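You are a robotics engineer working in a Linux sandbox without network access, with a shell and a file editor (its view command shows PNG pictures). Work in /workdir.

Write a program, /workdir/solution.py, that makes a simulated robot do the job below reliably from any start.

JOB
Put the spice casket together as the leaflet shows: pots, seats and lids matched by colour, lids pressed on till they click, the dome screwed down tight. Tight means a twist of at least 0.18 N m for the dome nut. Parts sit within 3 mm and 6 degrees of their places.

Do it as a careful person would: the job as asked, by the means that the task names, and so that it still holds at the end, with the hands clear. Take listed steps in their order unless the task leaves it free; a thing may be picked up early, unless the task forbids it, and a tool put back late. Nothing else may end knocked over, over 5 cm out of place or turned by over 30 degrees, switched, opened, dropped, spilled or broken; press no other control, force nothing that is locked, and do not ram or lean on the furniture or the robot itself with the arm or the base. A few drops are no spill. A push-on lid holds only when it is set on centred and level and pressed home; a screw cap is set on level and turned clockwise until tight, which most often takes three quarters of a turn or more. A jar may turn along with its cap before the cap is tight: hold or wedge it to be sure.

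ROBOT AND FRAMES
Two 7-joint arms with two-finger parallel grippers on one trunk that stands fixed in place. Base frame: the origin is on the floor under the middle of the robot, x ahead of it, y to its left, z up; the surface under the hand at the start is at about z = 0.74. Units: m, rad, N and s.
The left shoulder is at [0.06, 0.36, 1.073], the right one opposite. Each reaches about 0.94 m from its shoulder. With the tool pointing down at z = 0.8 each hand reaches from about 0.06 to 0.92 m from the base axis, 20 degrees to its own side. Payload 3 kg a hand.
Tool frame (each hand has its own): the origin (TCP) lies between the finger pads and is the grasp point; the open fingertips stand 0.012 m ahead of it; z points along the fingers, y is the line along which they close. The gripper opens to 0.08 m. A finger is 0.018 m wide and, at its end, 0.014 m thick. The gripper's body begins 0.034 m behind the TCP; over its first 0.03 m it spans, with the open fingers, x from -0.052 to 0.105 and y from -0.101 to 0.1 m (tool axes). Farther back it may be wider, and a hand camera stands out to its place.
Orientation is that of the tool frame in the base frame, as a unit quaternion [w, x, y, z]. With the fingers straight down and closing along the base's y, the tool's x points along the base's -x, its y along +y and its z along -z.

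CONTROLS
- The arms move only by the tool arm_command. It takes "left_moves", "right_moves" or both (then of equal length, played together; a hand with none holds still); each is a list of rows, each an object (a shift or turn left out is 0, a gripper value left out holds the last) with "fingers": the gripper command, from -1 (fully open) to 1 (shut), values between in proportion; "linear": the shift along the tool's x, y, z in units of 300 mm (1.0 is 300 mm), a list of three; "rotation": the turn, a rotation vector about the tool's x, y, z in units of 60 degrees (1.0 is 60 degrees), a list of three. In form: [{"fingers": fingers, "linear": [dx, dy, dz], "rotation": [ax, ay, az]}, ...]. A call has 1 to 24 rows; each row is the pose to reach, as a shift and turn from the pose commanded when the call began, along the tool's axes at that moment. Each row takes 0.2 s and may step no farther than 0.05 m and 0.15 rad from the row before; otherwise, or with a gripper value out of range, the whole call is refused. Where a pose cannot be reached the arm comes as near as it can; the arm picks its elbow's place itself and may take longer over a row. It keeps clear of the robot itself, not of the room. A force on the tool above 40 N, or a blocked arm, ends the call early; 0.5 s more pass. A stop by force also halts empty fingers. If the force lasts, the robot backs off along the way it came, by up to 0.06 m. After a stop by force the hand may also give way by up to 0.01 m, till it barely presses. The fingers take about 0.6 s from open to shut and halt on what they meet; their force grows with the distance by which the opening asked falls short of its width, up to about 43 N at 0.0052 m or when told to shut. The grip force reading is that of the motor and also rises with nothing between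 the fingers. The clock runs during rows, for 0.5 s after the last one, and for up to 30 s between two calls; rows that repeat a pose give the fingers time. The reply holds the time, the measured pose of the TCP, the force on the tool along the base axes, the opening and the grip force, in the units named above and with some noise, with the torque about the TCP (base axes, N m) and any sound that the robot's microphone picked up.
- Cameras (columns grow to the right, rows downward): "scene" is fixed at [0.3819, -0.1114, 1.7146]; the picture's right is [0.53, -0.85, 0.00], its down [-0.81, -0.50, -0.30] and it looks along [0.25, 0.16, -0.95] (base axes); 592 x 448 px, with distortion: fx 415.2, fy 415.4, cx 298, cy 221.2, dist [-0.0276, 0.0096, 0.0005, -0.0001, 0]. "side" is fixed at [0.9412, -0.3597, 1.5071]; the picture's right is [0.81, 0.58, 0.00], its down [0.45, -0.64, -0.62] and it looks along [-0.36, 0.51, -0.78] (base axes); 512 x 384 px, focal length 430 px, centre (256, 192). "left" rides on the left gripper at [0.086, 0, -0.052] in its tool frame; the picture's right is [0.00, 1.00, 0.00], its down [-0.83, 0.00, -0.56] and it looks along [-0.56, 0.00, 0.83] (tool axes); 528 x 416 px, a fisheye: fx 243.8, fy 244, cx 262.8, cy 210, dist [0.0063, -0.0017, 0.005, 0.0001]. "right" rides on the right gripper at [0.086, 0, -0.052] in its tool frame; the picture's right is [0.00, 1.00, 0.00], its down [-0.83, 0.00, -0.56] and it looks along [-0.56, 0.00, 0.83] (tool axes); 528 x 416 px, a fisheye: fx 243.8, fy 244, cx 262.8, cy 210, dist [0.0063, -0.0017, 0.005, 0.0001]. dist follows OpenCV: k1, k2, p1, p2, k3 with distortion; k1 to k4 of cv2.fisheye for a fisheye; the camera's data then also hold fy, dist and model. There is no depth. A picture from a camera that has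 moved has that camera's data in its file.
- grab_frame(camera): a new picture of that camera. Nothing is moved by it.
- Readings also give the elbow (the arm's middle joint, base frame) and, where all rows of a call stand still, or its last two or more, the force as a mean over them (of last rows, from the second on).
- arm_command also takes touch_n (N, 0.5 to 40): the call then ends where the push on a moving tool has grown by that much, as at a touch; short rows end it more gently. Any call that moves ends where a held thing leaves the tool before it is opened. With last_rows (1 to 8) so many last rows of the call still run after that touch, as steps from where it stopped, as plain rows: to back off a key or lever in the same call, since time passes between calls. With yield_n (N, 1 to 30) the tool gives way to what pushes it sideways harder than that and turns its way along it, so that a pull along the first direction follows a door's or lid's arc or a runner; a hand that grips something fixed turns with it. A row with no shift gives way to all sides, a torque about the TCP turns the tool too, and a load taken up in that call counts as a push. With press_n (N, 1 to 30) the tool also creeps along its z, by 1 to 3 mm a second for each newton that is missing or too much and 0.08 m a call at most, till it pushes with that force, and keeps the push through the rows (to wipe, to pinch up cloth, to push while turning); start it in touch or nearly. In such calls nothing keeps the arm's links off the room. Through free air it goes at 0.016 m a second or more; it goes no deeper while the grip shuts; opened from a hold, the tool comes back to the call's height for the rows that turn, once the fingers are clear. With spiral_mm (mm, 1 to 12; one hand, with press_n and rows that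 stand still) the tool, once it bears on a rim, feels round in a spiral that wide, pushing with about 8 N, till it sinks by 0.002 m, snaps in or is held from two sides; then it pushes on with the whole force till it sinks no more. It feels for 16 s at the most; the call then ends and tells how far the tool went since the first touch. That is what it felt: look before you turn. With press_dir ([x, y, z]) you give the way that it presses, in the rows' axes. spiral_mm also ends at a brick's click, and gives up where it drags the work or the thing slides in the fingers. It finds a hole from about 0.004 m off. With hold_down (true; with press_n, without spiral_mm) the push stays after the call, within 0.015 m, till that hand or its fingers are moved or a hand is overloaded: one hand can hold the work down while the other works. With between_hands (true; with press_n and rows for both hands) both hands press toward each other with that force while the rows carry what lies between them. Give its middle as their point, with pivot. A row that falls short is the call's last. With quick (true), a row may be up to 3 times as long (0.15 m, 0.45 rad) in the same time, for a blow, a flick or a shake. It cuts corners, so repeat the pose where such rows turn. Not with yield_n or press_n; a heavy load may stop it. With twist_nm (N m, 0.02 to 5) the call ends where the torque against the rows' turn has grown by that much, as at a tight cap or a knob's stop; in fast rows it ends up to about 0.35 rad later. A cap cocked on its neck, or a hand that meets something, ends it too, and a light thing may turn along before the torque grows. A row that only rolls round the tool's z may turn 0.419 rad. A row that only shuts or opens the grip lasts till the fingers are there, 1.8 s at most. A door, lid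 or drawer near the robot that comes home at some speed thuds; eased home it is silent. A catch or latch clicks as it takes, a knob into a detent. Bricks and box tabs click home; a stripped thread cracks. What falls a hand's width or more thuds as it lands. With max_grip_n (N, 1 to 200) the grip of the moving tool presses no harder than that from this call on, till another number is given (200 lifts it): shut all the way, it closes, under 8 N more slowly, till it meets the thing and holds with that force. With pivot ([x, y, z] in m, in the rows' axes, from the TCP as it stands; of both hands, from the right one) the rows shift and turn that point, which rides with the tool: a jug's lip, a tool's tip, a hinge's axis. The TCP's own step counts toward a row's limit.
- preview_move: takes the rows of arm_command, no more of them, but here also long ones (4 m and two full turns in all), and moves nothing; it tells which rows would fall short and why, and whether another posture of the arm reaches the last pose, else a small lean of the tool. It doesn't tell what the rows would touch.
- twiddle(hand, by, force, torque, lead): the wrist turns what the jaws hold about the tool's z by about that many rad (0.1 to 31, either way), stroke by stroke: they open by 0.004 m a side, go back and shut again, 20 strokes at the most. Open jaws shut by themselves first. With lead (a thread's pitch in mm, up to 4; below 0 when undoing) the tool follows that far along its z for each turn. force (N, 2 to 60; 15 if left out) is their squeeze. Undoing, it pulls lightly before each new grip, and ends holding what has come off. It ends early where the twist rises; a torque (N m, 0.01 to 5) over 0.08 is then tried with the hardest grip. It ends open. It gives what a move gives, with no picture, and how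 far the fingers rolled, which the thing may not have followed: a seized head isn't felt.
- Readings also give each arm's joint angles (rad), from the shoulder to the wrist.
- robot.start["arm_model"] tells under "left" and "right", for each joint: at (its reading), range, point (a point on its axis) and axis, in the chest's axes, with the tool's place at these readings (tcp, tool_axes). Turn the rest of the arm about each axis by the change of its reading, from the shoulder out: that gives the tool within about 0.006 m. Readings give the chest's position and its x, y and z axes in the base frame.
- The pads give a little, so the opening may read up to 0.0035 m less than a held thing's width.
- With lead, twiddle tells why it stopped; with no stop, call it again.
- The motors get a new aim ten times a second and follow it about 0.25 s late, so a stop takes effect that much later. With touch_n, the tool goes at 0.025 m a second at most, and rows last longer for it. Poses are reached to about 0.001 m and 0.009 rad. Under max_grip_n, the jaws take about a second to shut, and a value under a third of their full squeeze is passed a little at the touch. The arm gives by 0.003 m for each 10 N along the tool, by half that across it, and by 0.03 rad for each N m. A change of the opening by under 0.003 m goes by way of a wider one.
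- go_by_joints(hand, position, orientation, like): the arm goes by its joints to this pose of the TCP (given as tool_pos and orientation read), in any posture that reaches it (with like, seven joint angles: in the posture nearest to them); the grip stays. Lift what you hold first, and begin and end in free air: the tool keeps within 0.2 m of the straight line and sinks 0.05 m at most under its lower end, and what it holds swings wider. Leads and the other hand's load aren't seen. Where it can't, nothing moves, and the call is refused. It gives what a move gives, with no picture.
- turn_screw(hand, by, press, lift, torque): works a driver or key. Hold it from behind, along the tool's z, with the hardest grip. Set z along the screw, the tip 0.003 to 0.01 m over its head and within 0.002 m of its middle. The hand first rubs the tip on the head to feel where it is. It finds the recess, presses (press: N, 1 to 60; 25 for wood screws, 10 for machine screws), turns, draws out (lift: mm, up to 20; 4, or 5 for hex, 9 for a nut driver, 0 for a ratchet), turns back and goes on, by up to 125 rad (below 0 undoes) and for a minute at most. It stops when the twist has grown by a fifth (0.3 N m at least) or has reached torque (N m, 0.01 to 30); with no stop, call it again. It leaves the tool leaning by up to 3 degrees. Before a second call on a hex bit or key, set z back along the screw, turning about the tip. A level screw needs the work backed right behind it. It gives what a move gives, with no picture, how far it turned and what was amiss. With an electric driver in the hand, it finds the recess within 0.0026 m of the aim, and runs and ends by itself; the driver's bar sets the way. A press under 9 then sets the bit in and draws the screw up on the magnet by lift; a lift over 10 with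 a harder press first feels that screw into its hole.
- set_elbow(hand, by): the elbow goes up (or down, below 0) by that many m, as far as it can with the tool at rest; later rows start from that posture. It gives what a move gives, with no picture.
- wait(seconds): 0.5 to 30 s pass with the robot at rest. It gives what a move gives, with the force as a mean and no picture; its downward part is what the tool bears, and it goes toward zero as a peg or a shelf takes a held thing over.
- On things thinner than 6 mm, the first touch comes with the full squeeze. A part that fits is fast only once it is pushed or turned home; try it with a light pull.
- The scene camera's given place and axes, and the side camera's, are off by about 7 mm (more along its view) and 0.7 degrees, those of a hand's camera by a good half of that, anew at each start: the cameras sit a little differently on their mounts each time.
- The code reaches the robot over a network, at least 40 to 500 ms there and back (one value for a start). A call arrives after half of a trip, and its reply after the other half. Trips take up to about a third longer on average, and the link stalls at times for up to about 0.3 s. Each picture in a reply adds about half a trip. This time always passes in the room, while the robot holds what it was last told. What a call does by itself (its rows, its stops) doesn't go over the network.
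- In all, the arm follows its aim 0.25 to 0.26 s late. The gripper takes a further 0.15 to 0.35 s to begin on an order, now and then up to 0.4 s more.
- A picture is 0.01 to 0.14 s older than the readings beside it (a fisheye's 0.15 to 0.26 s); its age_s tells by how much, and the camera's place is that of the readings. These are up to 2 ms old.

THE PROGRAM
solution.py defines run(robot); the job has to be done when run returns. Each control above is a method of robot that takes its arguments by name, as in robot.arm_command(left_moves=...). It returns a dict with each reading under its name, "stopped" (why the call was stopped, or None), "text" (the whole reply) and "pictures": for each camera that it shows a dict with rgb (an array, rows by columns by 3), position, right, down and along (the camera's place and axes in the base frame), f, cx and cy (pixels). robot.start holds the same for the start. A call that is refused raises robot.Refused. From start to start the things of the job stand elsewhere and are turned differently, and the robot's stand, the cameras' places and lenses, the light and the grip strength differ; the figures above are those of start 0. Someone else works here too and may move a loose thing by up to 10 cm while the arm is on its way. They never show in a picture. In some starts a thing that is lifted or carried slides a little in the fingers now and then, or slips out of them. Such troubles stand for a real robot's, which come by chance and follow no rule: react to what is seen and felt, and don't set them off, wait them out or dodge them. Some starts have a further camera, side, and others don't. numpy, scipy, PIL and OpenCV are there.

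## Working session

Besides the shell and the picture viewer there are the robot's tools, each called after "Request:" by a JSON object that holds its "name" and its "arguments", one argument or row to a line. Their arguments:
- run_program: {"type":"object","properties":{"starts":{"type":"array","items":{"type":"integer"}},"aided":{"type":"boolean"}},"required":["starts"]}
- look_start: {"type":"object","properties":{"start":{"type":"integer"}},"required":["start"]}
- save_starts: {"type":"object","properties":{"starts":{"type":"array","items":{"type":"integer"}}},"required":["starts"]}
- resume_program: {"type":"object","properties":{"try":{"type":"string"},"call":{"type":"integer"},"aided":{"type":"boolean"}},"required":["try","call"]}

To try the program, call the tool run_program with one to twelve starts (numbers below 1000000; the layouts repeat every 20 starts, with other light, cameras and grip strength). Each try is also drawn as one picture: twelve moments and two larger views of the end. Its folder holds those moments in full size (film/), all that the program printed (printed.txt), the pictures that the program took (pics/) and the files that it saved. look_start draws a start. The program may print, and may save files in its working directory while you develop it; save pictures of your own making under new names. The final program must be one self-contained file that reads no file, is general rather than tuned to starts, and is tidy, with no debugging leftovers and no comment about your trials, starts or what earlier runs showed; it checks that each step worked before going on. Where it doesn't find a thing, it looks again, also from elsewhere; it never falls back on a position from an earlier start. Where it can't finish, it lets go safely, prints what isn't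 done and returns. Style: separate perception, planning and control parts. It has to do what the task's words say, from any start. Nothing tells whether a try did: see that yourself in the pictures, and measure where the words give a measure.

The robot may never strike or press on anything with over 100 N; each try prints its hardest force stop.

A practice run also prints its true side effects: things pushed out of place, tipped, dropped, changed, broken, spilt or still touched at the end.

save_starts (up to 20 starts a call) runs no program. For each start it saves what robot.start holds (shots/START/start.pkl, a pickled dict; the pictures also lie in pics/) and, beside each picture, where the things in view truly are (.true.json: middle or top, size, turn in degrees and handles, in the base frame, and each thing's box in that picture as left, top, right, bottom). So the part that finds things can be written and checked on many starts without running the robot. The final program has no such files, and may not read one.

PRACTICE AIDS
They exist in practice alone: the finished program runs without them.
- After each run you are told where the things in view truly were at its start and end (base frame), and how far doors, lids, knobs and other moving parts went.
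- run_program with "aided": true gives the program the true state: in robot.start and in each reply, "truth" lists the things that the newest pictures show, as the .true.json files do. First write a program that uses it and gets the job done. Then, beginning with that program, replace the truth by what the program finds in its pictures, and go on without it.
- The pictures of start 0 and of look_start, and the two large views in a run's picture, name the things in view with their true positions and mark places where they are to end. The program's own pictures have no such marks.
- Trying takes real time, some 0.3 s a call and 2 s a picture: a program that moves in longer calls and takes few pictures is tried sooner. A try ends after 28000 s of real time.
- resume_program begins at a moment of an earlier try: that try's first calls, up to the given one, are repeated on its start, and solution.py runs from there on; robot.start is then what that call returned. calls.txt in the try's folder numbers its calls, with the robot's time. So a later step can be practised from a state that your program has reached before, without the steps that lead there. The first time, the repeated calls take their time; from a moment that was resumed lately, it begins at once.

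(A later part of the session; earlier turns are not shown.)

```bash
cd /workdir && cat src/a_head.py src/b_seg.py
```

```text
"""Assemble the spice casket: pots into their seats, lids onto the pots, dome on, nut tight.

The file has four parts: the shapes of the kit and the hand, perception, planning and control.
Lengths are in metres and angles in radians unless a name or a comment says otherwise.
"""
import copy
from dataclasses import dataclass
from itertools import chain
from typing import NamedTuple

import cv2
import numpy as np
from scipy import ndimage
from scipy.spatial import cKDTree
from scipy.spatial.transform import Rotation

# ======================================================================================
# Geometry: helpers, the kit's shapes and the hand's shape
# ======================================================================================

UP = np.array([0.0, 0.0, 1.0])
WOOD, BOARD, BRASS, RED, GREEN, BLUE, WHITE, GREY, MIRROR = range(9)
COLOURS = {"red": RED, "green": GREEN, "blue": BLUE, "white": WHITE}


def unit(v):
    v = np.asarray(v, float)
    return v / (np.linalg.norm(v, axis=-1, keepdims=True) + 1e-12)


def turn(rotation_vector):
    return Rotation.from_rotvec(rotation_vector).as_matrix()


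def rotvec(matrix):
    return Rotation.from_matrix(matrix).as_rotvec()


def unwound(matrices):
    """Rotation vectors for a path of rotations; they go on growing past half a turn."""
    quats = Rotation.from_matrix(matrices).as_quat(canonical=True)
    quats[1:] *= np.cumprod(np.sign((quats[1:] * quats[:-1]).sum(1)))[:, None]
    return unit(quats[:, :3]) * 2 * np.arctan2(np.linalg.norm(quats[:, :3], axis=1), quats[:, 3])[:, None]


def swing(a, b):
    """The shortest rotation that takes direction a to direction b."""
    normal = np.cross(a, b)
    sine = np.linalg.norm(normal)
    if sine < 1e-9:
        normal = np.cross(a, np.eye(3)[np.argmin(np.abs(a))])
    return turn(unit(normal) * np.arctan2(sine, a @ b))


def angle_between(a, b):
    return np.arccos(np.clip(a @ b, -1, 1))


def heading(angle):
    """The level unit vector (or vectors) at this angle from the base's x."""
    return np.stack([np.cos(angle), np.sin(angle), np.zeros_like(angle, float)], -1)


def bearing(v):
    return np.arctan2(v[..., 1], v[..., 0])


def wrap(angle):
    return (angle + np.pi) % (2 * np.pi) - np.pi


def ramp(x, zero, one):
    return np.clip((x - zero) / (one - zero), 0, 1)


def level_grid(low, high, step):
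    x, y = np.meshgrid(np.arange(low[0], high[0], step), np.arange(low[1], high[1], step), indexing="ij")
    return np.stack([x, y, np.zeros_like(x)], -1)


class Piece:
    """A surface of revolution; each row is (radius mm, height mm, material up to the next row)."""

    def __init__(self, rows):
        rows = np.array(rows, float)
        self.r, self.z = rows[:, 0] / 1000, rows[:, 1] / 1000
        self.material = rows[:-1, 2].astype(int)
        self.offset = np.zeros(3)
        self.middle = UP * (self.z.min() + self.z.max()) / 2
        self.extent = np.hypot(self.r, self.z - self.middle[2]).max()

    def shifted(self, offset):
        piece = copy.copy(self)
        piece.offset, piece.middle = self.offset + offset, self.middle + offset
        return piece


def pot_piece(paint):
    return Piece([(0, 0.3, BRASS), (21.8, 0.3, BRASS), (21.8, 9.8, paint), (21.8, 27.7, BRASS), (22, 38, BRASS),
                  (19.3, 38, BRASS), (19.3, 2, BRASS), (0, 2, BRASS)])


def lid_piece(paint):
    return Piece([(0, 0.7, BRASS), (18.4, 0.7, BRASS), (19, 6.3, BRASS), (22, 6.3, BRASS), (22, 7.8, BRASS),
                  (20, 8.4, paint), (5.7, 9.3, MIRROR), (6.8, 20.3, BRASS), (4.4, 22.2, BRASS), (0, 23, BRASS)])


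def seat_piece(paint):
    return Piece([(25, 4.6, paint), (25.4, 12.1, paint), (23, 12.1, paint), (23, 5, paint), (0, 5, paint)])


DISH_PIECE = Piece([(0, 0.8, BRASS), (76.6, 0.8, BRASS), (77, 10.2, BRASS), (70, 10.2, BRASS), (69.8, 21.5, BRASS),
                    (67.5, 22, BRASS), (67.5, 4.6, BRASS), (0, 4.6, BRASS)])
POST_PIECE = Piece([(3.9, 4.6, MIRROR), (3.9, 100, GREY), (3.9, 109, GREY), (3, 110, GREY), (0, 110, GREY)])
DOME_PIECE = Piece([(72, 0.4, BRASS), (76.8, 0.4, BRASS), (76.8, 3, GREY), (75, 38.7, GREY), (70.3, 50.8, GREY),
                    (58.2, 61.2, GREY), (41.5, 67.5, GREY), (14.3, 71.6, BRASS), (13.3, 87, BRASS), (15, 87.2, BRASS),
                    (15.1, 89, BRASS), (5, 89, MIRROR), (5, 72, MIRROR)])
NUT_PIECE = Piece([(0, 0.2, BRASS), (9.4, 0.2, BRASS), (10, 3, BRASS), (13.9, 5.8, BRASS), (13.6, 18.3, BRASS),
                   (3, 24, BRASS), (3.9, 26.2, BRASS), (0, 30, BRASS)])

SEAT_ANGLE = {"red": 0.0, "green": np.pi / 2, "blue": np.pi, "white": -np.pi / 2}
SEAT_CIRCLE = 0.040
SEAT_FLOOR = 0.005      # a seated pot's foot over the dish's foot
LID_HOME = 0.032        # a home lid's foot over its pot's foot
DOME_HOME = 0.0105      # the seated dome's foot over the dish's foot
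POST_TOP = 0.110
NUT_HOME = 0.0997       # the tight nut's foot over the dish's foot
THREAD_PITCH = 0.00125
THREAD_ANGLE = 38.0     # from the top of the thread to the tight nut
BOARD_THICKNESS = 0.012
BOARD_RIM = 0.005       # the wooden rim round the board's blue top
TABLE = 0.74            # each arm's heights are shifted so that the table, as it sees it, lies here

POTS, LIDS = ([f"{colour} {kind}" for colour in COLOURS] for kind in ("pot", "lid"))
STEPS = [POTS, LIDS, ["dome"], ["nut"]]
PARTS = ["dish", "dome", *POTS, *LIDS, "nut"]


def seat_offset(colour):
    return SEAT_CIRCLE * heading(SEAT_ANGLE[colour])


def home_offset(name):
    """Where a part's foot belongs, in the dish's frame."""
    colour, _, kind = name.rpartition(" ")
    height = {"pot": SEAT_FLOOR, "lid": SEAT_FLOOR + LID_HOME, "dome": DOME_HOME, "nut": NUT_HOME, "post": 0}[kind]
    return UP * height + (seat_offset(colour) if colour else 0)


def pieces_of(kind, colour):
    if kind == "dish":
        return [DISH_PIECE, POST_PIECE] + [seat_piece(COLOURS[c]).shifted(seat_offset(c)) for c in COLOURS]
    if kind in ("pot", "lid"):
        return [(pot_piece if kind == "pot" else lid_piece)(COLOURS[colour])]
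    return [{"dome": DOME_PIECE, "nut": NUT_PIECE, "post": POST_PIECE}[kind]]


class Thing:
    """A part of the kit at a pose: `foot` is the middle of its underside, `axes` its frame."""

    def __init__(self, name, foot=(0, 0, 0), axes=np.eye(3)):
        self.name = name
        self.colour, _, self.kind = name.rpartition(" ")
        self.pieces = pieces_of(self.kind, self.colour)
        self.radius = max(p.r.max() for p in self.pieces)
        self.height = max(p.z.max() for p in self.pieces)
        self.foot, self.axes = np.array(foot, float), axes
        self.covered = False    # true of the dish once the dome is on it
        self.support = 0.0      # the share of its outline that the pictures bore out
        self.span = 0.0         # its width between the fingers, while it is held
        self.give = 0.003       # how much less than that they may read
        self.mouth = np.zeros(3)    # of a pot: the way in which it has been seen to open; the longer, the surer

    def at(self, foot, axes=None):
        moved = copy.copy(self)
        moved.foot, moved.axes = np.array(foot, float), self.axes if axes is None else axes
        return moved

    def centred(self, middle, axes):
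        return self.at(middle - axes[:, 2] * self.height / 2, axes)

    def resting(self, spot, axes):
        """The thing in this attitude, with its middle over a spot of the floor and its lowest point on it."""
        thing = self.centred(spot, axes)
        return thing.at(thing.foot + UP * (spot - thing.surface(0.02))[:, 2].max())

    def point(self, local):
        return self.foot + np.asarray(local) @ self.axes.T

    @property
    def axis(self):
        return self.axes[:, 2]

    @property
    def middle(self):
        return self.foot + self.axis * self.height / 2

    @property
    def tilt(self):
        return angle_between(self.axis, UP)

    def upright(self, foot):
        return self.at(foot, swing(self.axis, UP) @ self.axes)

    def surface(self, step=0.004):
        """Points spread over the whole surface."""
        points = []
        for piece in self.pieces:
            along = np.r_[0, np.cumsum(np.hypot(np.diff(piece.r), np.diff(piece.z)))]
            for s in np.union1d(along, np.arange(0, along[-1], step)):
                r, z = np.interp(s, along, piece.r), np.interp(s, along, piece.z)
                ring = heading(np.linspace(0, 2 * np.pi, 2 + int(2 * np.pi * r / step), endpoint=False))
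                points.append(piece.offset + r * ring + z * UP)
        return self.point(np.vstack(points))


def apart(a, b):
    return np.linalg.norm(a.middle - b.middle)


def alike(a, b, within=0.006):
    """Whether two sightings of a thing agree."""
    return apart(a, b) < within and angle_between(a.axis, b.axis) < 0.2


class Pose(NamedTuple):
    """A pose of a tool, or an array of them. A `grip` is a held thing, given in the tool's frame."""
    place: np.ndarray
    axes: np.ndarray

    def raised(self, height):
        return Pose(self.place + UP * height, self.axes)

    def shifted(self, local):
        return Pose(self.place + self.axes @ np.asarray(local, float), self.axes)

    def turned(self, rotation, pivot):
        return Pose(pivot + rotation @ (self.place - pivot), rotation @ self.axes)

    def grip_on(self, thing):
        return thing.at((thing.foot - self.place) @ self.axes, self.axes.T @ thing.axes)

    def carrying(self, grip):
        return grip.at(self.place + self.axes @ grip.foot, self.axes @ grip.axes)

    def each(self):
        return [Pose(*pose) for pose in zip(*self)]


def hand_axes(yaw, pitch):
    """Fingers down and camera toward the robot, then pitched (camera down) and turned about the vertical."""
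    return turn(np.multiply.outer(yaw, UP)) @ turn([0, -pitch, 0]) @ np.diag([-1.0, 1.0, -1.0])


CAMERA_PLACE = np.array([0.086, 0.0, -0.052])      # in the tool's frame
CAMERA_ALONG = unit([-0.5627, 0.0, 0.8266])
FULL_OPENING = 0.08


def finger_boxes(opening):
    """Both fingers as boxes (lowest corner, highest corner) in the tool's frame."""
    half = opening / 2
    one = [((-0.009, half, -0.012), (0.009, half + 0.0145, 0.012)),
           ((-0.010, half + 0.008, -0.021), (0.010, half + 0.023, -0.010)),
           ((-0.011, half + 0.014, -0.036), (0.011, half + 0.030, -0.019))]
    other = [((lo[0], -hi[1], lo[2]), (hi[0], -lo[1], hi[2])) for lo, hi in one]
    return np.array(one + other)


BODY_BOXES = np.array([((-0.021, -0.102, -0.060), (0.021, 0.102, -0.034)),      # palm
                       ((-0.032, -0.102, -0.105), (0.032, 0.102, -0.055)),
                       ((-0.053, -0.017, -0.085), (-0.028, 0.017, -0.044)),     # plug box
                       ((0.025, -0.008, -0.103), (0.085, 0.008, -0.075)),       # camera stalk
                       ((0.074, -0.018, -0.090), (0.110, 0.018, -0.048)),       # camera
                       ((-0.060, -0.060, -0.270), (0.060, 0.060, -0.100))])     # wrist


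# ---------------------------------------------------------------- what is where

FOUND = 0.5     # the support from which a fit counts as a sighting
SURE = 0.65     # the support from which no better match is looked for


def right_way_round(pot, views):
    """A pot has the same outline from both ends; only at the open one does a rim stand out from the inside."""
    rings = np.multiply.outer([0.0155, 0.0165, 0.0195, 0.0205], heading(np.arange(0, 2 * np.pi, np.pi / 24)))
    evidence = 0
    for view in views:
        sight = view.place - pot.middle
        facing = unit(sight) @ pot.axis
        pixels = view.project(pot.point(rings + UP * pot.height * (facing > 0)))
        shown = view.shows(pixels).all(0)
        if abs(facing) > 0.4 and np.linalg.norm(sight) < 0.3 and shown.mean() > 0.5:
            level = np.log(view.along(view.rgb, pixels).mean(-1) + 10)[:, shown]
            contrast = np.median(np.abs(level[2:].max(0) - level[:2].mean(0)))
            evidence += np.sign(facing) * np.clip(np.log(contrast / 0.075 + 1e-6), -1, 1)
    before = pot.mouth @ pot.axis
    pot = pot.centred(pot.middle, pot.axes * ([1, 1, 1] if evidence + before >= 0 else [1, -1, -1]))
    pot.mouth = pot.axis * max(abs(before), abs(evidence) + 0.3)
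    return pot


def in_plain_view(thing, views, others):
    points = thing.surface(thing.radius / 2)
    for view in views:
        distance = np.linalg.norm(points - view.place, axis=1)
        unhidden = cast(others, view.place, unit(points - view.place))[0] > distance
        if distance.mean() < 0.3 and (unhidden & view.shows(view.project(points))).mean() > 0.8:
            return True
    return False


class Scene:
    """All that is known about the table."""

    def __init__(self, board):
        self.board = board
        self.loose = {}                     # the dish and the loose parts whose places are known
        self.last_dish = None               # the dish as last seen, even when it is missing
        self.fitted = []                    # the names of the parts that are in the casket
        self.held = None                    # the part in the hand, as last seen
        self.clutter = np.zeros((0, 3))

    def home_of(self, name):
        dish = self.loose["dish"]
        return Thing(name, dish.point(home_offset(name)), dish.axes)

    def shape(self, name, without=None):
        """A loose thing where it was last seen; the dish comes with all that is fitted into it."""
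        thing = copy.copy(self.loose.get(name) or Thing(name))
        if name == "dish":
            thing.pieces = pieces_of("dish", "") + [Thing(part).pieces[0].shifted(home_offset(part))
                                                    for part in self.fitted if part != without]
            thing.covered = "dome" in self.fitted
        return thing

    def others(self, name):
        known = [self.shape(other, without=name) for other in self.loose if other != name]
        return known + ([self.held] if self.held and self.held.name != name else [])

    def missing(self):
        return [name for name in PARTS if name not in [*self.loose, *self.fitted, self.held and self.held.name]]

    def due(self):
        """The parts that are left of the first step that is not done."""
        return next(filter(None, ([name for name in step if name not in self.fitted] for step in STEPS)), [])

    def over_dish(self, thing):
        """Whether a part lies in or on the dish."""
        dish = self.loose.get("dish")
        return bool(dish) and thing.kind != "dish" and np.hypot(*(thing.middle - dish.foot)[:2]) < dish.radius

    def at_home(self, thing):
        """Whether a part sits in its place in the casket, though perhaps not yet pressed or screwed home."""
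        if not self.over_dish(thing):
            return False
        offset = thing.foot - self.home_of(thing.name).foot
        return thing.tilt < 0.1 and np.hypot(*offset[:2]) < 0.0028 and offset[2] < 0.004 + 0.006 * (thing.kind == "nut")

    def measure(self, thing, views):
        """Fit the thing afresh; it is taken to stand level, or in its place, unless the pictures say otherwise."""
        others = self.others(thing.name)
        free = fit(thing, views, others)
        start = free if free.support > FOUND else thing
        if self.over_dish(start):
            level = self.regard_fitted(thing.name, views)
        else:
            spot = np.r_[start.middle[:2], TABLE + BOARD_THICKNESS * (self.board.depth(start.middle) > -thing.radius / 2)]
            ways = attitudes(thing, toppled=True) if thing.kind == "nut" else [start.upright(spot).axes]
            level = max((fit(thing.resting(spot, axes), views, others, STANDING) for axes in ways),
                        key=lambda match: match.support + 0.04 * (match.tilt < 0.1 or match.axis @ thing.axis > 0.95))
        margin = 0.2 if thing.kind == "nut" else 0.1 if free.tilt < 0.3 else 0.03
        best = level if level.support > free.support - margin else free
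        return right_way_round(best, views) if thing.kind == "pot" else best

    def observe(self, views, closely=None):
        """Check each known thing in new pictures, measure the one named `closely`, and look for the missing."""
        self.last_dish = self.loose.get("dish", self.last_dish)
        for name in list(self.loose):
            thing, others = self.shape(name), self.others(name)
            if name == closely:
                self.loose[name] = self.measure(thing, views)
                unmoved = apart(self.loose[name], thing) < 0.003
                gone = self.loose[name].support < (0.7 * FOUND if unmoved else FOUND)
            else:
                gone = (in_plain_view(thing, views, others)
                        and fit(thing, views, others, FREE / 5, searches=(6, 3, 2.5)).support < 0.6 * FOUND)
            if gone:
                del self.loose[name]
        wanted = self.missing()
        for thorough in (False, True):
            for name in wanted:
                self._search(name, views[-1:] if closely else views, thorough)

    def _credible(self, thing, views):
        """Whether a match was seen from near enough and does not reach down into the table, the board or the dish."""
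        points = thing.surface(0.01)
        floor = self.loose["dish"].foot[2] + SEAT_FLOOR if self.over_dish(thing) else self.board.floor(points)
        distance = np.linalg.norm(best_views(thing, views, 1)[0].place - thing.middle)
        return distance < 0.45 and np.quantile(points[:, 2] - floor, 0.1) > -0.006

    def _search(self, name, views, thorough):
        """Look for a thing standing on the floor or, if thorough, in any attitude and in the dish as well."""
        thing, others = self.shape(name), self.others(name)
        so_far = thing.support if name in self.loose else 0
        if so_far > SURE:
            return
        matches = search_floor(thing, views, others, self.board, toppled=thorough)
        if thorough and "dish" in self.loose:
            if name in self.due():
                matches.append(self.regard_fitted(name, best_views(self.home_of(name), views, 4)))
            if thing.colour:
                matches += search_dish(thing, views, others, self.shape("dish"))
        for match in sorted(matches, key=lambda match: -match.support):
            if match.support > max(FOUND, so_far + 0.1) and self._credible(match, views):
                if name == "dome" and self.last_dish and apart(match, self.last_dish) < match.radius:
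                    self.loose.setdefault("dish", self.last_dish)      # it is hidden, not gone
                found = self.measure(match, best_views(match, views, 6))
                if found.support > 0.9 * FOUND and self._credible(found, views):
                    self.loose[name] = found
                    beside = np.linalg.norm((self.clutter - found.middle)[:, :2], axis=1) > found.radius + 0.005
                    self.clutter = self.clutter[beside]
                    return

    def track(self, name, earlier, later):
        """The velocity of a toppled part, which can creep on for minutes, from two pictures."""
        others, searches = self.others(name), (16, 10, 7, 4, 2.5, 2.5)
        first = fit(self.loose[name], [earlier], others, STANDING, searches=searches)
        second = fit(first, [later], others, STANDING, searches=searches)
        if apart(first, second) < 0.001 or second.support < FOUND:
            return np.zeros(3)
        self.loose[name] = second
        return (second.middle - first.middle) / (later.time - earlier.time)

    def unfit(self, name):
        """Count a part of the casket as loose again, where it is."""
        self.fitted.remove(name)
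        self.loose[name] = self.home_of(name)

    def regard_grip(self, view, grip):
        """The grip as a picture shows it. The part can have slid or swung; changes of a millimetre are noise."""
        pose, others = view.tool_pose, self.others(grip.name)
        held = pose.carrying(grip)
        plumb = Pose(pose.place, swing(pose.axes[:, 2], -UP) @ pose.axes)
        seen = fit(held, [view], others, NUT_IN_HAND if held.kind == "nut" else IN_HAND, plumb, (12, 7, 4, 2.5, 2.5))
        change = np.linalg.norm(seen.point([[0, 0, 0], UP * seen.height]) - held.point([[0, 0, 0], UP * held.height]), axis=1)
        share = ramp(change.max(), 0.0015, 0.0035) * (seen.support > 0.6 * FOUND)
        self.held = seen.at(held.foot + share * (seen.foot - held.foot), turn(share * rotvec(seen.axes @ held.axes.T)) @ held.axes)
        return pose.grip_on(self.held)

    def regard_fitted(self, name, views):
        """A part of the casket as the pictures show it, starting from where it belongs."""
        home, heights = self.home_of(name), [0.0]
        if name == "nut":       # its outline is much like that of the dome's collar, but it hides the post's tip
            tip = self.loose["dish"].point(UP * POST_TOP)
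            heights = [0.0, 0.004, 0.008] if votes(views, tip)[BRASS] > 0.5 else []
        found = [fit(home.at(home.foot + UP * height), views, self.others(name), IN_PLACE, searches=(4, 2.5, 2.5))
                 for height in heights]
        return max(found, key=lambda thing: thing.support, default=home)

    def in_place(self, name, views):
        seen = self.regard_fitted(name, views)
        return seen.support > 0.6 * FOUND and self.at_home(seen)

    def obstacles(self, without=None):
        """Points on everything that the hand has to keep off."""
        edge = self.board.surroundings(0, 0.004).reshape(-1, 3)
        edge = edge[self.board.depth(edge) < 0.004] * [1, 1, 0] + UP * (TABLE + BOARD_THICKNESS)
        return np.vstack([self.clutter, edge] + [self.shape(name).surface() for name in self.loose if name != without])
```

```bash
cd /workdir && cat src/c_plan.py
```

```text
# ======================================================================================
# Planning
# ======================================================================================

@dataclass(frozen=True)
class Handling:
    """How one kind of part is held and put in. Heights count from its foot or from its place in the casket."""
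    tip_levels: tuple       # how far down a standing part the fingertips go: as a rule, and where room is short
    width: float            # the part's width there
    rights_from: float      # the tilt from which it drops back onto its foot
    pitches: tuple = ()     # the angles between hand and part at which it can be put in
    lookout: tuple = ()     # where the dish lies in the tool's frame when the camera sees both it and the part
    entry: float = 0        # the height at which a part that is off centre meets an edge
    bearing: float = 0      # the height at which a centred part first bears
    waist: float = 0        # where a toppled part is held across its whole width
    end_hold: float = 0     # how far from its axis a toppled part is held by its ends


HANDLING = {"pot": Handling((0.022, 0.028), 0.0437, 0.6, (-0.12, -0.25, 0.25, 0.35), (0.04, 0, 0.16), 0.007, 0, 0.022, 0.018),
            "lid": Handling((0.012, 0.015), 0.0132, 1.0, (0, -0.2, 0.2, 0.35), (0.04, 0, 0.15), 0.007, 0.002, 0.007),
            "nut": Handling((0.004, 0.0137), 0.0275, 0.4, (0,), (0.005, 0, 0.17), 0.011, 0.0078, 0.012, 0.005),
            "dome": Handling((0.075,), 0.0292, 0.3, (0,), (0.125, 0, 0.215), 0.029, 0),
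            "dish": Handling((0.076,), 0.0078, 0.1)}
GRASP_PITCHES = (0, 0.12, -0.12, 0.2, -0.2, 0.25, -0.25, 0.35, -0.35, 0.55, -0.55)
MOST_PITCH = (-0.9, 0.5)    # of a hand near the floor: camera up, camera down
YAWS = np.arange(0, 2 * np.pi, np.pi / 24)
LEEWAY = 0.013              # how much wider than a part the fingers open
FLOOR_GAP = 0.04            # how high the hand travels over bare floor: a small part may have been put there
HOVER = 0.055               # how far back from a grasp the hand stops to look
RELAY_COST = 4.0            # of putting a part down on the way and taking it up again
DEAD_END = 100.0            # the cost of taking a part for which no way into the casket is known


def turning(a, b):
    """The angle between the attitudes of two poses."""
    return np.arccos(np.clip(((a.axes * b.axes).sum((-1, -2)) - 1) / 2, -1, 1))


def near(a, b):
    return (turning(a, b) < 0.2) & (np.linalg.norm(a.place - b.place, axis=-1) < 0.025)


class Reach:
    """What one arm can get to, from its link lengths and from the poses that it has refused."""
    WRIST_BACK, WRIST_ASIDE, UPPER_ARM, FOREARM, FOREARM_KINK = 0.207, 0.088, 0.327, 0.393, 0.211
    MOST_STRETCH = 0.705

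    def __init__(self, side, start):
        model = start["arm_model"][side]
        self.shoulder = start["chest position"] + np.array(model["point"][0]) @ np.array(start["chest axes"])
        self.least_bend, self.roll_range = model["range"][5][0], model["range"][6]
        self.sign = -1 if side == "left" else 1
        self.refused = []

    def posture(self, pose):
        """The distance from shoulder to wrist, the wrist's bend and the last joint's angle from its middle."""
        z = pose.axes[..., 2]
        out = pose.place - self.WRIST_BACK * z - self.shoulder
        aside = unit(out - (out * z).sum(-1, keepdims=True) * z)
        wrist = out - self.WRIST_ASIDE * aside
        stretch = np.linalg.norm(wrist, axis=-1)
        cosine = (stretch ** 2 + self.FOREARM ** 2 - self.UPPER_ARM ** 2) / (2 * stretch * self.FOREARM)
        forearm = np.arcsin(wrist[..., 2] / stretch) - np.arccos(np.clip(cosine, -1, 1)) - self.FOREARM_KINK
        bend = forearm - np.arctan2(z[..., 2], (z * heading(bearing(wrist))).sum(-1))
        roll = self.sign * np.arctan2((aside * pose.axes[..., 1]).sum(-1), -(aside * pose.axes[..., 0]).sum(-1))
        return stretch, bend, wrap(roll - np.mean(self.roll_range))

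    def strain(self, pose):
        """0 for an easy pose, a few for one near the arm's limits, infinite beyond them."""
        stretch, bend, roll = self.posture(pose)
        spare_roll = np.ptp(self.roll_range) / 2 - np.abs(roll)
        possible = (stretch < self.MOST_STRETCH) & (stretch > 0.2) & (bend > self.least_bend) & (spare_roll > -0.15)
        for refused in self.refused:
            possible &= ~near(pose, refused)
        strain = ramp(stretch, 0.66, self.MOST_STRETCH) ** 2 + ramp(bend, 0.25, -0.5) + 3 * ramp(spare_roll, 0.4, -0.15) ** 2
        return np.where(possible, strain, np.inf)

    def within(self, pose):
        """The pose, drawn toward the shoulder until the arm reaches it."""
        while self.posture(pose)[0] > 0.68:
            pose = Pose(pose.place - 0.01 * heading(bearing(pose.place - self.shoulder)), pose.axes)
        return pose

    def twist(self, start, goal):
        """The turn about the tool's z from start to goal that keeps the last joint within its range."""
        rest = (swing(start.axes[:, 2], goal.axes[:, 2]) @ start.axes).T @ goal.axes
        shortest = np.arctan2(rest[1, 0], rest[0, 0])
        wanted = self.sign * (self.posture(goal)[2] - self.posture(start)[2])
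        return shortest + 2 * np.pi * np.round((wanted - shortest) / (2 * np.pi))


def line(start, goal, twist=None, step=0.04, turn_step=0.12):
    """Poses along the straight way from start to goal, the start left out."""
    lean = swing(start.axes[:, 2], goal.axes[:, 2])
    if twist is None:
        twist = rotvec((lean @ start.axes).T @ goal.axes)[2]
    lean, way = rotvec(lean), goal.place - start.place
    count = int(np.ceil(max(np.linalg.norm(way) / step, np.hypot(twist, np.linalg.norm(lean)) / turn_step, 1)))
    return [Pose(start.place + share * way, turn(share * lean) @ start.axes @ turn(share * twist * UP))
            for share in np.arange(1, count + 1) / count]


def box_points(box, step=0.012):
    """A lattice of points that fills a box."""
    sides = [np.linspace(low, high, 2 + int((high - low) / step)) for low, high in zip(*box)]
    return np.stack(np.meshgrid(*sides), -1).reshape(-1, 3)


def gaps(pose, boxes, points, board):
    """How far each box stays from the nearest of the points (0.02 at most), and from the floor."""
    low, high = boxes[:, 0, :, None].astype(np.float32), boxes[:, 1, :, None].astype(np.float32)
    local = (pose.axes.T @ points.T - (pose.place @ pose.axes)[:, None]).astype(np.float32)
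    local = local.compress(((local > low.min(0) - 0.02) & (local < high.max(0) + 0.02)).all(0), axis=1)
    beside = np.maximum(low - local, local - high).max(1).min(1, initial=0.02)
    corners = np.stack([boxes[:, corner, (0, 1, 2)] for corner in np.ndindex(2, 2, 2)]) @ pose.axes.T + pose.place
    return beside, (corners[..., 2] - board.floor(corners)).min()


def risk(beside, above):
    """The cost of narrow gaps; it is infinite where the hand may brush something."""
    return 2 * np.exp(-beside / 0.003).sum() if beside.min() > 0.002 and above > 0.0015 else np.inf


def around(thing, points):
    """Those of the points that a hand at this thing can come near."""
    return points[np.linalg.norm(points - thing.middle, axis=1) < 0.25]


def top_grip(name, pitch, shallow=False):
    """The grip that results from taking a standing part at this pitch."""
    thing = Thing(name)
    handling = HANDLING[thing.kind]
    thing.span = handling.width
    height = handling.tip_levels[-1 if shallow else 0] + 0.012 * np.cos(pitch) + 0.009 * abs(np.sin(pitch))
    return Pose(UP * height, hand_axes(0.0, pitch)).grip_on(thing)


def waist_grip(name, pitch):
    """The grip across a part's whole width, with the hand at any angle to its axis."""
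    thing = Thing(name)
    thing.span = 2 * thing.radius
    return Pose(UP * HANDLING[thing.kind].waist, hand_axes(0.0, pitch)).shifted([0, 0, -0.005]).grip_on(thing)


def end_grips(name):
    """The grips on both ends of a part that lies on its side, good only for taking it elsewhere."""
    thing = Thing(name)
    thing.span = thing.height
    beside = HANDLING[thing.kind].end_hold * np.array([-1.0, 0, 0])
    return [Pose(thing.middle + beside, turn([0, -np.pi / 2, 0]) @ hand_axes(yaw, 0)).grip_on(thing)
            for yaw in (-np.pi / 2, np.pi / 2)]


def wall_grip(name):
    """The pinch on a pot's wall with one finger inside, good for lifting it out of a crowded dish."""
    thing = Thing(name)
    thing.span = 0.0045
    return Pose(np.array([0, 0.0197, 0.039]), hand_axes(0.0, 0)).grip_on(thing)


def pitch_of(grip):
    """The hand's pitch at which the held part is upright."""
    return np.arctan2(-grip.axis[0], 1e-6 - grip.axis[2])


def righting_cost(grip, pitch):
    """The cost of letting the part go with the hand at this pitch, which may leave it tilted or toppled."""
    tilt = angle_between(hand_axes(0.0, pitch) @ grip.axis, UP)
    return 3 * tilt + RELAY_COST * (tilt > HANDLING[grip.kind].rights_from)


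def moved_with(pose, old, new):
    """The pose, carried along by the least motion that takes a thing from old to new."""
    turned = pose.turned(swing(old.axis, new.axis), old.middle)
    return Pose(turned.place + new.middle - old.middle, turned.axes)


def poses_holding(grip, thing, yaws=YAWS):
    """The tool's poses that bring the gripped part to where `thing` is, turned by each of the yaws."""
    axes = thing.axes @ turn(np.multiply.outer(yaws, UP)) @ grip.axes.T
    return Pose(thing.foot - axes @ grip.foot, axes)


def hover_of(pose):
    return pose.shifted([0, 0, -HOVER])


def lookout_of(pose, kind, dish):
    return Pose(dish.foot - pose.axes @ HANDLING[kind].lookout, pose.axes)


@dataclass
class Choice:
    cost: float = np.inf
    side: str = None
    pose: Pose = None
    grip: Thing = None
    direct: bool = False        # whether the part can go into the casket without being put down


def cheapest(choices):
    return min(choices, key=lambda choice: choice.cost)


class Planner:
    """Chooses arms, grasps, resting places and ways from what the scene holds."""

    def __init__(self, scene, reaches):
        self.scene, self.reaches = scene, reaches

    def _best(self, poses, stopover, opening, points, extra=0, limit=np.inf):
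        """For each arm, the cheapest pose under the limit; it also has to reach the stopover that goes with it."""
        lean = np.arccos(np.clip(-poses.axes[:, 2, 2], -1, 1))
        base = extra + np.where(lean < 1, lean, np.inf)
        boxes, risks, best = np.r_[finger_boxes(opening), BODY_BOXES], {}, {}
        for side, reach in self.reaches.items():
            cost = base + np.maximum(reach.strain(poses), reach.strain(stopover))
            best[side] = Choice(side=side)
            for i in np.argsort(cost):
                if cost[i] >= min(best[side].cost, limit):
                    break
                pose = Pose(poses.place[i], poses.axes[i])
                if i not in risks:
                    risks[i] = risk(*gaps(pose, boxes, points, self.scene.board))
                if cost[i] + risks[i] < min(best[side].cost, limit):
                    best[side] = Choice(cost[i] + risks[i], side, pose)
        return best

    def placings(self, grip, points=None, extra=0, near=None):
        """For each arm, the best pose for putting a part into the casket with this grip."""
        home = self.scene.home_of(grip.name)
        poses = poses_holding(grip, home)
        if near:
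            extra = extra + 0.3 * np.sqrt(turning(poses, near))
        points = around(home, self.scene.obstacles(without=grip.name) if points is None else points)
        lookouts = lookout_of(poses, grip.kind, self.scene.loose["dish"])
        return self._best(poses, lookouts, grip.span + LEEWAY, points, extra)

    def grasp(self, thing, active_side, spot=None):
        """The best way to take a thing, with an eye to how it then gets into the casket or to the given spot."""
        name, points, handling = thing.name, self.scene.obstacles(without=thing.name), HANDLING[thing.kind]
        pitches = handling.pitches if name in self.scene.due() else ()
        placings = {pitch: self.placings(top_grip(name, pitch), points, abs(pitch)) for pitch in pitches}
        costs = [choice.cost for by_side in placings.values() for choice in by_side.values()]
        relay = RELAY_COST + (min(*costs, DEAD_END) if costs else 0)
        grips = [(top_grip(name, pitch), placings.get(pitch), 0) for pitch in GRASP_PITCHES]
        grips += [(top_grip(name, pitch, shallow=True), None, 2) for pitch in GRASP_PITCHES]
        if thing.kind == "pot" and self.scene.over_dish(thing):
            grips.append((wall_grip(name), None, 3))
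        if handling.waist and thing.tilt > 0.5:
            grips += [(waist_grip(name, pitch), None, 0) for pitch in np.arange(-3.1, 3.2, 0.1)]
            grips += [(grip, None, 0) for grip in end_grips(name) if handling.end_hold]
        points, best = around(thing, points), Choice()
        for grip, placing, weakness in grips:
            poses = poses_holding(grip, thing)
            stopover = poses_holding(grip, spot) if spot else hover_of(poses)
            detour = relay + weakness + righting_cost(grip, np.clip(pitch_of(grip), *MOST_PITCH))
            onward = {side: min(placing[side].cost if placing else np.inf, detour) for side in self.reaches}
            limit = best.cost - min(onward.values())
            for side, take in self._best(poses, stopover, grip.span + LEEWAY, points, limit=limit).items():
                cost = take.cost + onward[side] + 0.3 * (side != active_side)
                if cost < best.cost:
                    best = Choice(cost, side, take.pose, grip, onward[side] < detour)
        return best

    def has_room(self, pose, grip):
        """Whether the open hand fits round the part at this pose."""
        boxes, points = np.r_[finger_boxes(grip.span + LEEWAY), BODY_BOXES], self.scene.obstacles(without=grip.name)
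        return np.isfinite(risk(*gaps(pose, boxes, points, self.scene.board)))

    def rough_grasp(self, thing):
        """A pinch from above across whatever width a part has there, good only for taking it elsewhere."""
        points, best = around(thing, self.scene.obstacles(without=thing.name)), Choice()
        outline = thing.surface() - thing.middle
        offsets = box_points(((-0.008, 0, -0.009), (0.008, 0, 0.003)), 0.004)
        for axes in hand_axes(YAWS, 0):
            across = outline @ axes[:, 1]
            centre = thing.middle + axes[:, 1] * (across.min() + across.max()) / 2
            poses = Pose(centre + offsets @ axes.T, np.tile(axes, (len(offsets), 1, 1)))
            extra = 300 * np.linalg.norm(offsets, axis=1) + 100 * np.ptp(across)
            takes = self._best(poses, hover_of(poses), np.ptp(across) + LEEWAY, points, extra, best.cost)
            take = cheapest(takes.values())
            if take.pose:
                best, take.grip = take, take.pose.grip_on(thing)
                best.grip.span, best.grip.give = np.ptp(across), np.ptp(across) - 0.004
        return best

    def clearing(self, names, active_side):
        """A grasp on the nearest small part that may keep the hand from one of these, or else a rough one on it."""
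        scene = self.scene
        small = [thing for thing in scene.loose.values() if thing.radius < 0.03]
        wanted, movable = [t for t in small if t.name in names], [t for t in small if t.name not in names]
        movable += [scene.home_of(pot) for pot, lid in zip(POTS, LIDS)
                    if pot in scene.fitted and lid not in scene.fitted]

        def distance(thing):
            return min(apart(thing, scene.loose[name]) for name in names)

        neighbours = [thing for thing in sorted(movable, key=distance) if distance(thing) < 0.085]
        choices = chain((self.grasp(thing, active_side) for thing in neighbours), map(self.rough_grasp, wanted))
        return next((choice for choice in choices if choice.pose), Choice())

    def _floor_spots(self, thing, margin, step):
        """Level spots for the thing on or near the board, and how far each is from everything else."""
        board = self.scene.board
        spots = board.surroundings(0.10, step).reshape(-1, 3)
        depth = board.depth(spots)
        spots = spots[(depth > margin) | (depth < -thing.radius - 0.003)]
        points = self.scene.obstacles(without=thing.name)
        points = points[points[:, 2] > TABLE + BOARD_THICKNESS + 0.001]
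        return spots, cKDTree(points[:, :2]).query(spots[:, :2])[0] - thing.radius

    def resting_place(self, side, grip, now):
        """Where this arm can let go of the part it holds, upright if possible and easy to take on to the casket."""
        spots, room = self._floor_spots(grip, grip.radius + 0.012, 0.01)
        beside_edge = np.minimum(np.abs(self.scene.board.depth(spots)) - grip.radius, 0.03)
        taker = side
        if "dish" in self.scene.loose:
            usual = top_grip(grip.name, HANDLING[grip.kind].pitches[0])
            taker = cheapest(self.placings(usual).values()).side
        own, takers = (self.reaches[s].posture(Pose(spots + UP * 0.03, hand_axes(0.0, 0)))[0] for s in (side, taker))
        cost = (4 * ramp(room, 0.09, 0) ** 2 + ramp(beside_edge, 0.03, 0) + 1.5 * np.linalg.norm(spots - now.place, axis=1)
                + ramp(own, 0.66, 0.76) + 8 * ramp(takers, 0.65, 0.72) + np.where(room < 0.012, np.inf, 0))
        pitches = np.clip(pitch_of(grip), *MOST_PITCH) * np.array([1, 0.9, 0.8, 0.7, 0.55, 0])
        axes = np.concatenate([hand_axes(YAWS, pitch) for pitch in pitches])
        extra = np.repeat([righting_cost(grip, pitch) for pitch in pitches], len(YAWS))
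        underside = axes @ grip.middle * [1, 1, 0] + UP * (axes[:, 2] @ grip.surface(0.005).T).min(1)[:, None]
        points, best = self.scene.obstacles(), Choice()
        for i in np.argsort(cost)[:80:8]:
            poses = Pose(spots[i] - underside, axes).raised(0.002)
            choice = self._best(poses, poses.raised(HOVER), grip.span + LEEWAY, around(grip.at(spots[i]), points),
                                extra + cost[i] + 0.1 * turning(poses, now), best.cost)[side]
            best = cheapest([best, choice])
        return best

    def _served(self, dish, clearance):
        """Whether an arm gets to all seats of a dish standing here, with room for the hand at the empty ones."""
        rim = Pose(dish.foot + UP * 0.04 + SEAT_CIRCLE * heading(YAWS), hand_axes(0.0, 0))
        if not any(reach.posture(rim)[0].max() < reach.MOST_STRETCH - 0.005 for reach in self.reaches.values()):
            return False
        for pot in set(POTS) - set(self.scene.fitted):
            grip = top_grip(pot, HANDLING["pot"].pitches[0])
            home = grip.at(dish.point(home_offset(pot)), dish.axes)
            pose, = poses_holding(grip, home, [SEAT_ANGLE[grip.colour]]).each()
            if gaps(pose, BODY_BOXES, self.scene.clutter, self.scene.board)[0].min() < clearance:
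                return False
        return True

    def dish_spot(self):
        """The nearest place where the dish stands level and firm and can be worked at."""
        dish = self.scene.loose["dish"]
        firm = dish.tilt < 0.03 and not -dish.radius / 2 < self.scene.board.depth(dish.foot) < 0.030
        if firm and self._served(dish, 0.003) or "dome" in self.scene.fitted:
            return dish
        spots, room = self._floor_spots(dish, 0.038, 0.004)
        spots = spots[room > 0.004]
        spots = spots[np.argsort(np.linalg.norm((spots - dish.foot)[:, :2], axis=1))]
        return next((moved for moved in map(dish.upright, spots) if self._served(moved, 0.012)), dish)

    def viewpoint(self, side, target, distance, unlike):
        """A pose from which this arm's camera looks at the target from another side than the poses in `unlike`."""
        axes = np.concatenate([hand_axes(YAWS, pitch) for pitch in (-0.3, 0, 0.3)])
        poses = Pose(target - axes @ (CAMERA_ALONG * distance + CAMERA_PLACE), axes)
        sights = unit([target - pose.shifted(CAMERA_PLACE).place for pose in unlike])
        apart = np.arccos(np.clip(axes @ CAMERA_ALONG @ sights.T, -1, 1)).min(1)
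        return self._best(poses, poses, FULL_OPENING, self.scene.obstacles(), 4 * np.abs(apart - 0.7))[side]

    def _skyline(self, points):
        """The height above which a point of the hand passes well clear of everything, at each of these places."""
        def cells(places):
            return tuple(np.moveaxis(np.clip((places[..., :2] + 1.5) / 0.005, 0, 599).astype(int), -1, 0))

        obstacles, tops = self.scene.obstacles(), np.zeros((600, 600))
        np.maximum.at(tops, cells(obstacles), obstacles[:, 2] + 0.012)
        return np.maximum(ndimage.maximum_filter(tops, 7)[cells(points)], self.scene.board.floor(points) + FLOOR_GAP)

    def way(self, side, start, goal, opening, grip=None):
        """The straight way, raised where it has to be. A part is carried slowly and no higher than need be."""
        step = 0.02 if grip else 0.035
        poses = [start] + line(start, goal, self.reaches[side].twist(start, goal), step)
        hand = np.vstack([box_points(box) for box in (*finger_boxes(opening), *BODY_BOXES)] + ([grip.surface()] if grip else []))
        points = np.array([pose.place + hand @ pose.axes.T for pose in poses])
        heights = np.array([pose.place[2] for pose in poses])
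        clear = heights + (self._skyline(points) - points[..., 2]).max(1)
        clear = np.maximum(clear, heights.min() if grip else heights)
        clear = np.minimum(np.maximum.accumulate(clear), np.maximum.accumulate(clear[::-1])[::-1])      # no dips
        rises = ndimage.maximum_filter1d(clear, 3) - heights
        corners = [start] + [pose.raised(rise) for pose, rise in zip(poses, rises)] + [goal]
        return [pose for a, b in zip(corners, corners[1:]) for pose in line(a, b, step=0.04, turn_step=0.13)]


PARK = (0.40, 0.50, 1.08)
OVERVIEWS = [(0.50, 0.15, 1.08, 0.0, -0.3), (0.45, 0.35, 1.12, 0.0, 0.0), (0.45, -0.05, 1.12, 0.0, 0.0)]
SURVEY = [(-0.04, -0.18, 0.20, 1.3, -0.55), (0.01, -0.04, 0.17, 0.75, 0.35), (-0.08, 0.17, 0.18, 0.7, -0.55),
          (-0.18, -0.08, 0.17, 0.35, 0.25), (-0.08, -0.02, 0.17, -0.7, -0.55), (-0.01, 0.20, 0.18, -1.8, 0.3),
          (-0.02, -0.06, 0.17, -1.9, 0.35), (0.0, 0.02, 0.24, -2.2, -0.5)]
SURVEY_ASIDE = {"left": 0.10, "right": -0.22}


def sided_pose(side, x, y, z, yaw=0.0, pitch=0.0):
    """A pose given for the left hand; the right hand gets its mirror image."""
    mirror = 1 if side == "left" else -1
    return Pose(np.array([x, mirror * y, z]), hand_axes(mirror * yaw, pitch))


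def survey_poses(side, reach, board):
    """Poses over this arm's end of the board that look at it from many sides."""
    centre = board.centre + [0, SURVEY_ASIDE[side], 0]
    poses = [sided_pose(side, *row) for row in SURVEY]
    return [reach.within(Pose(centre + pose.place, pose.axes)) for pose in poses]


def wide_targets(side, board):
    """Points before and behind this arm's end of the board, to be looked at from high up."""
    return board.centre + np.array([[-0.17, 0.25, 0], [0.17, 0.25, 0]]) * [1, 1 if side == "left" else -1, 1]
```

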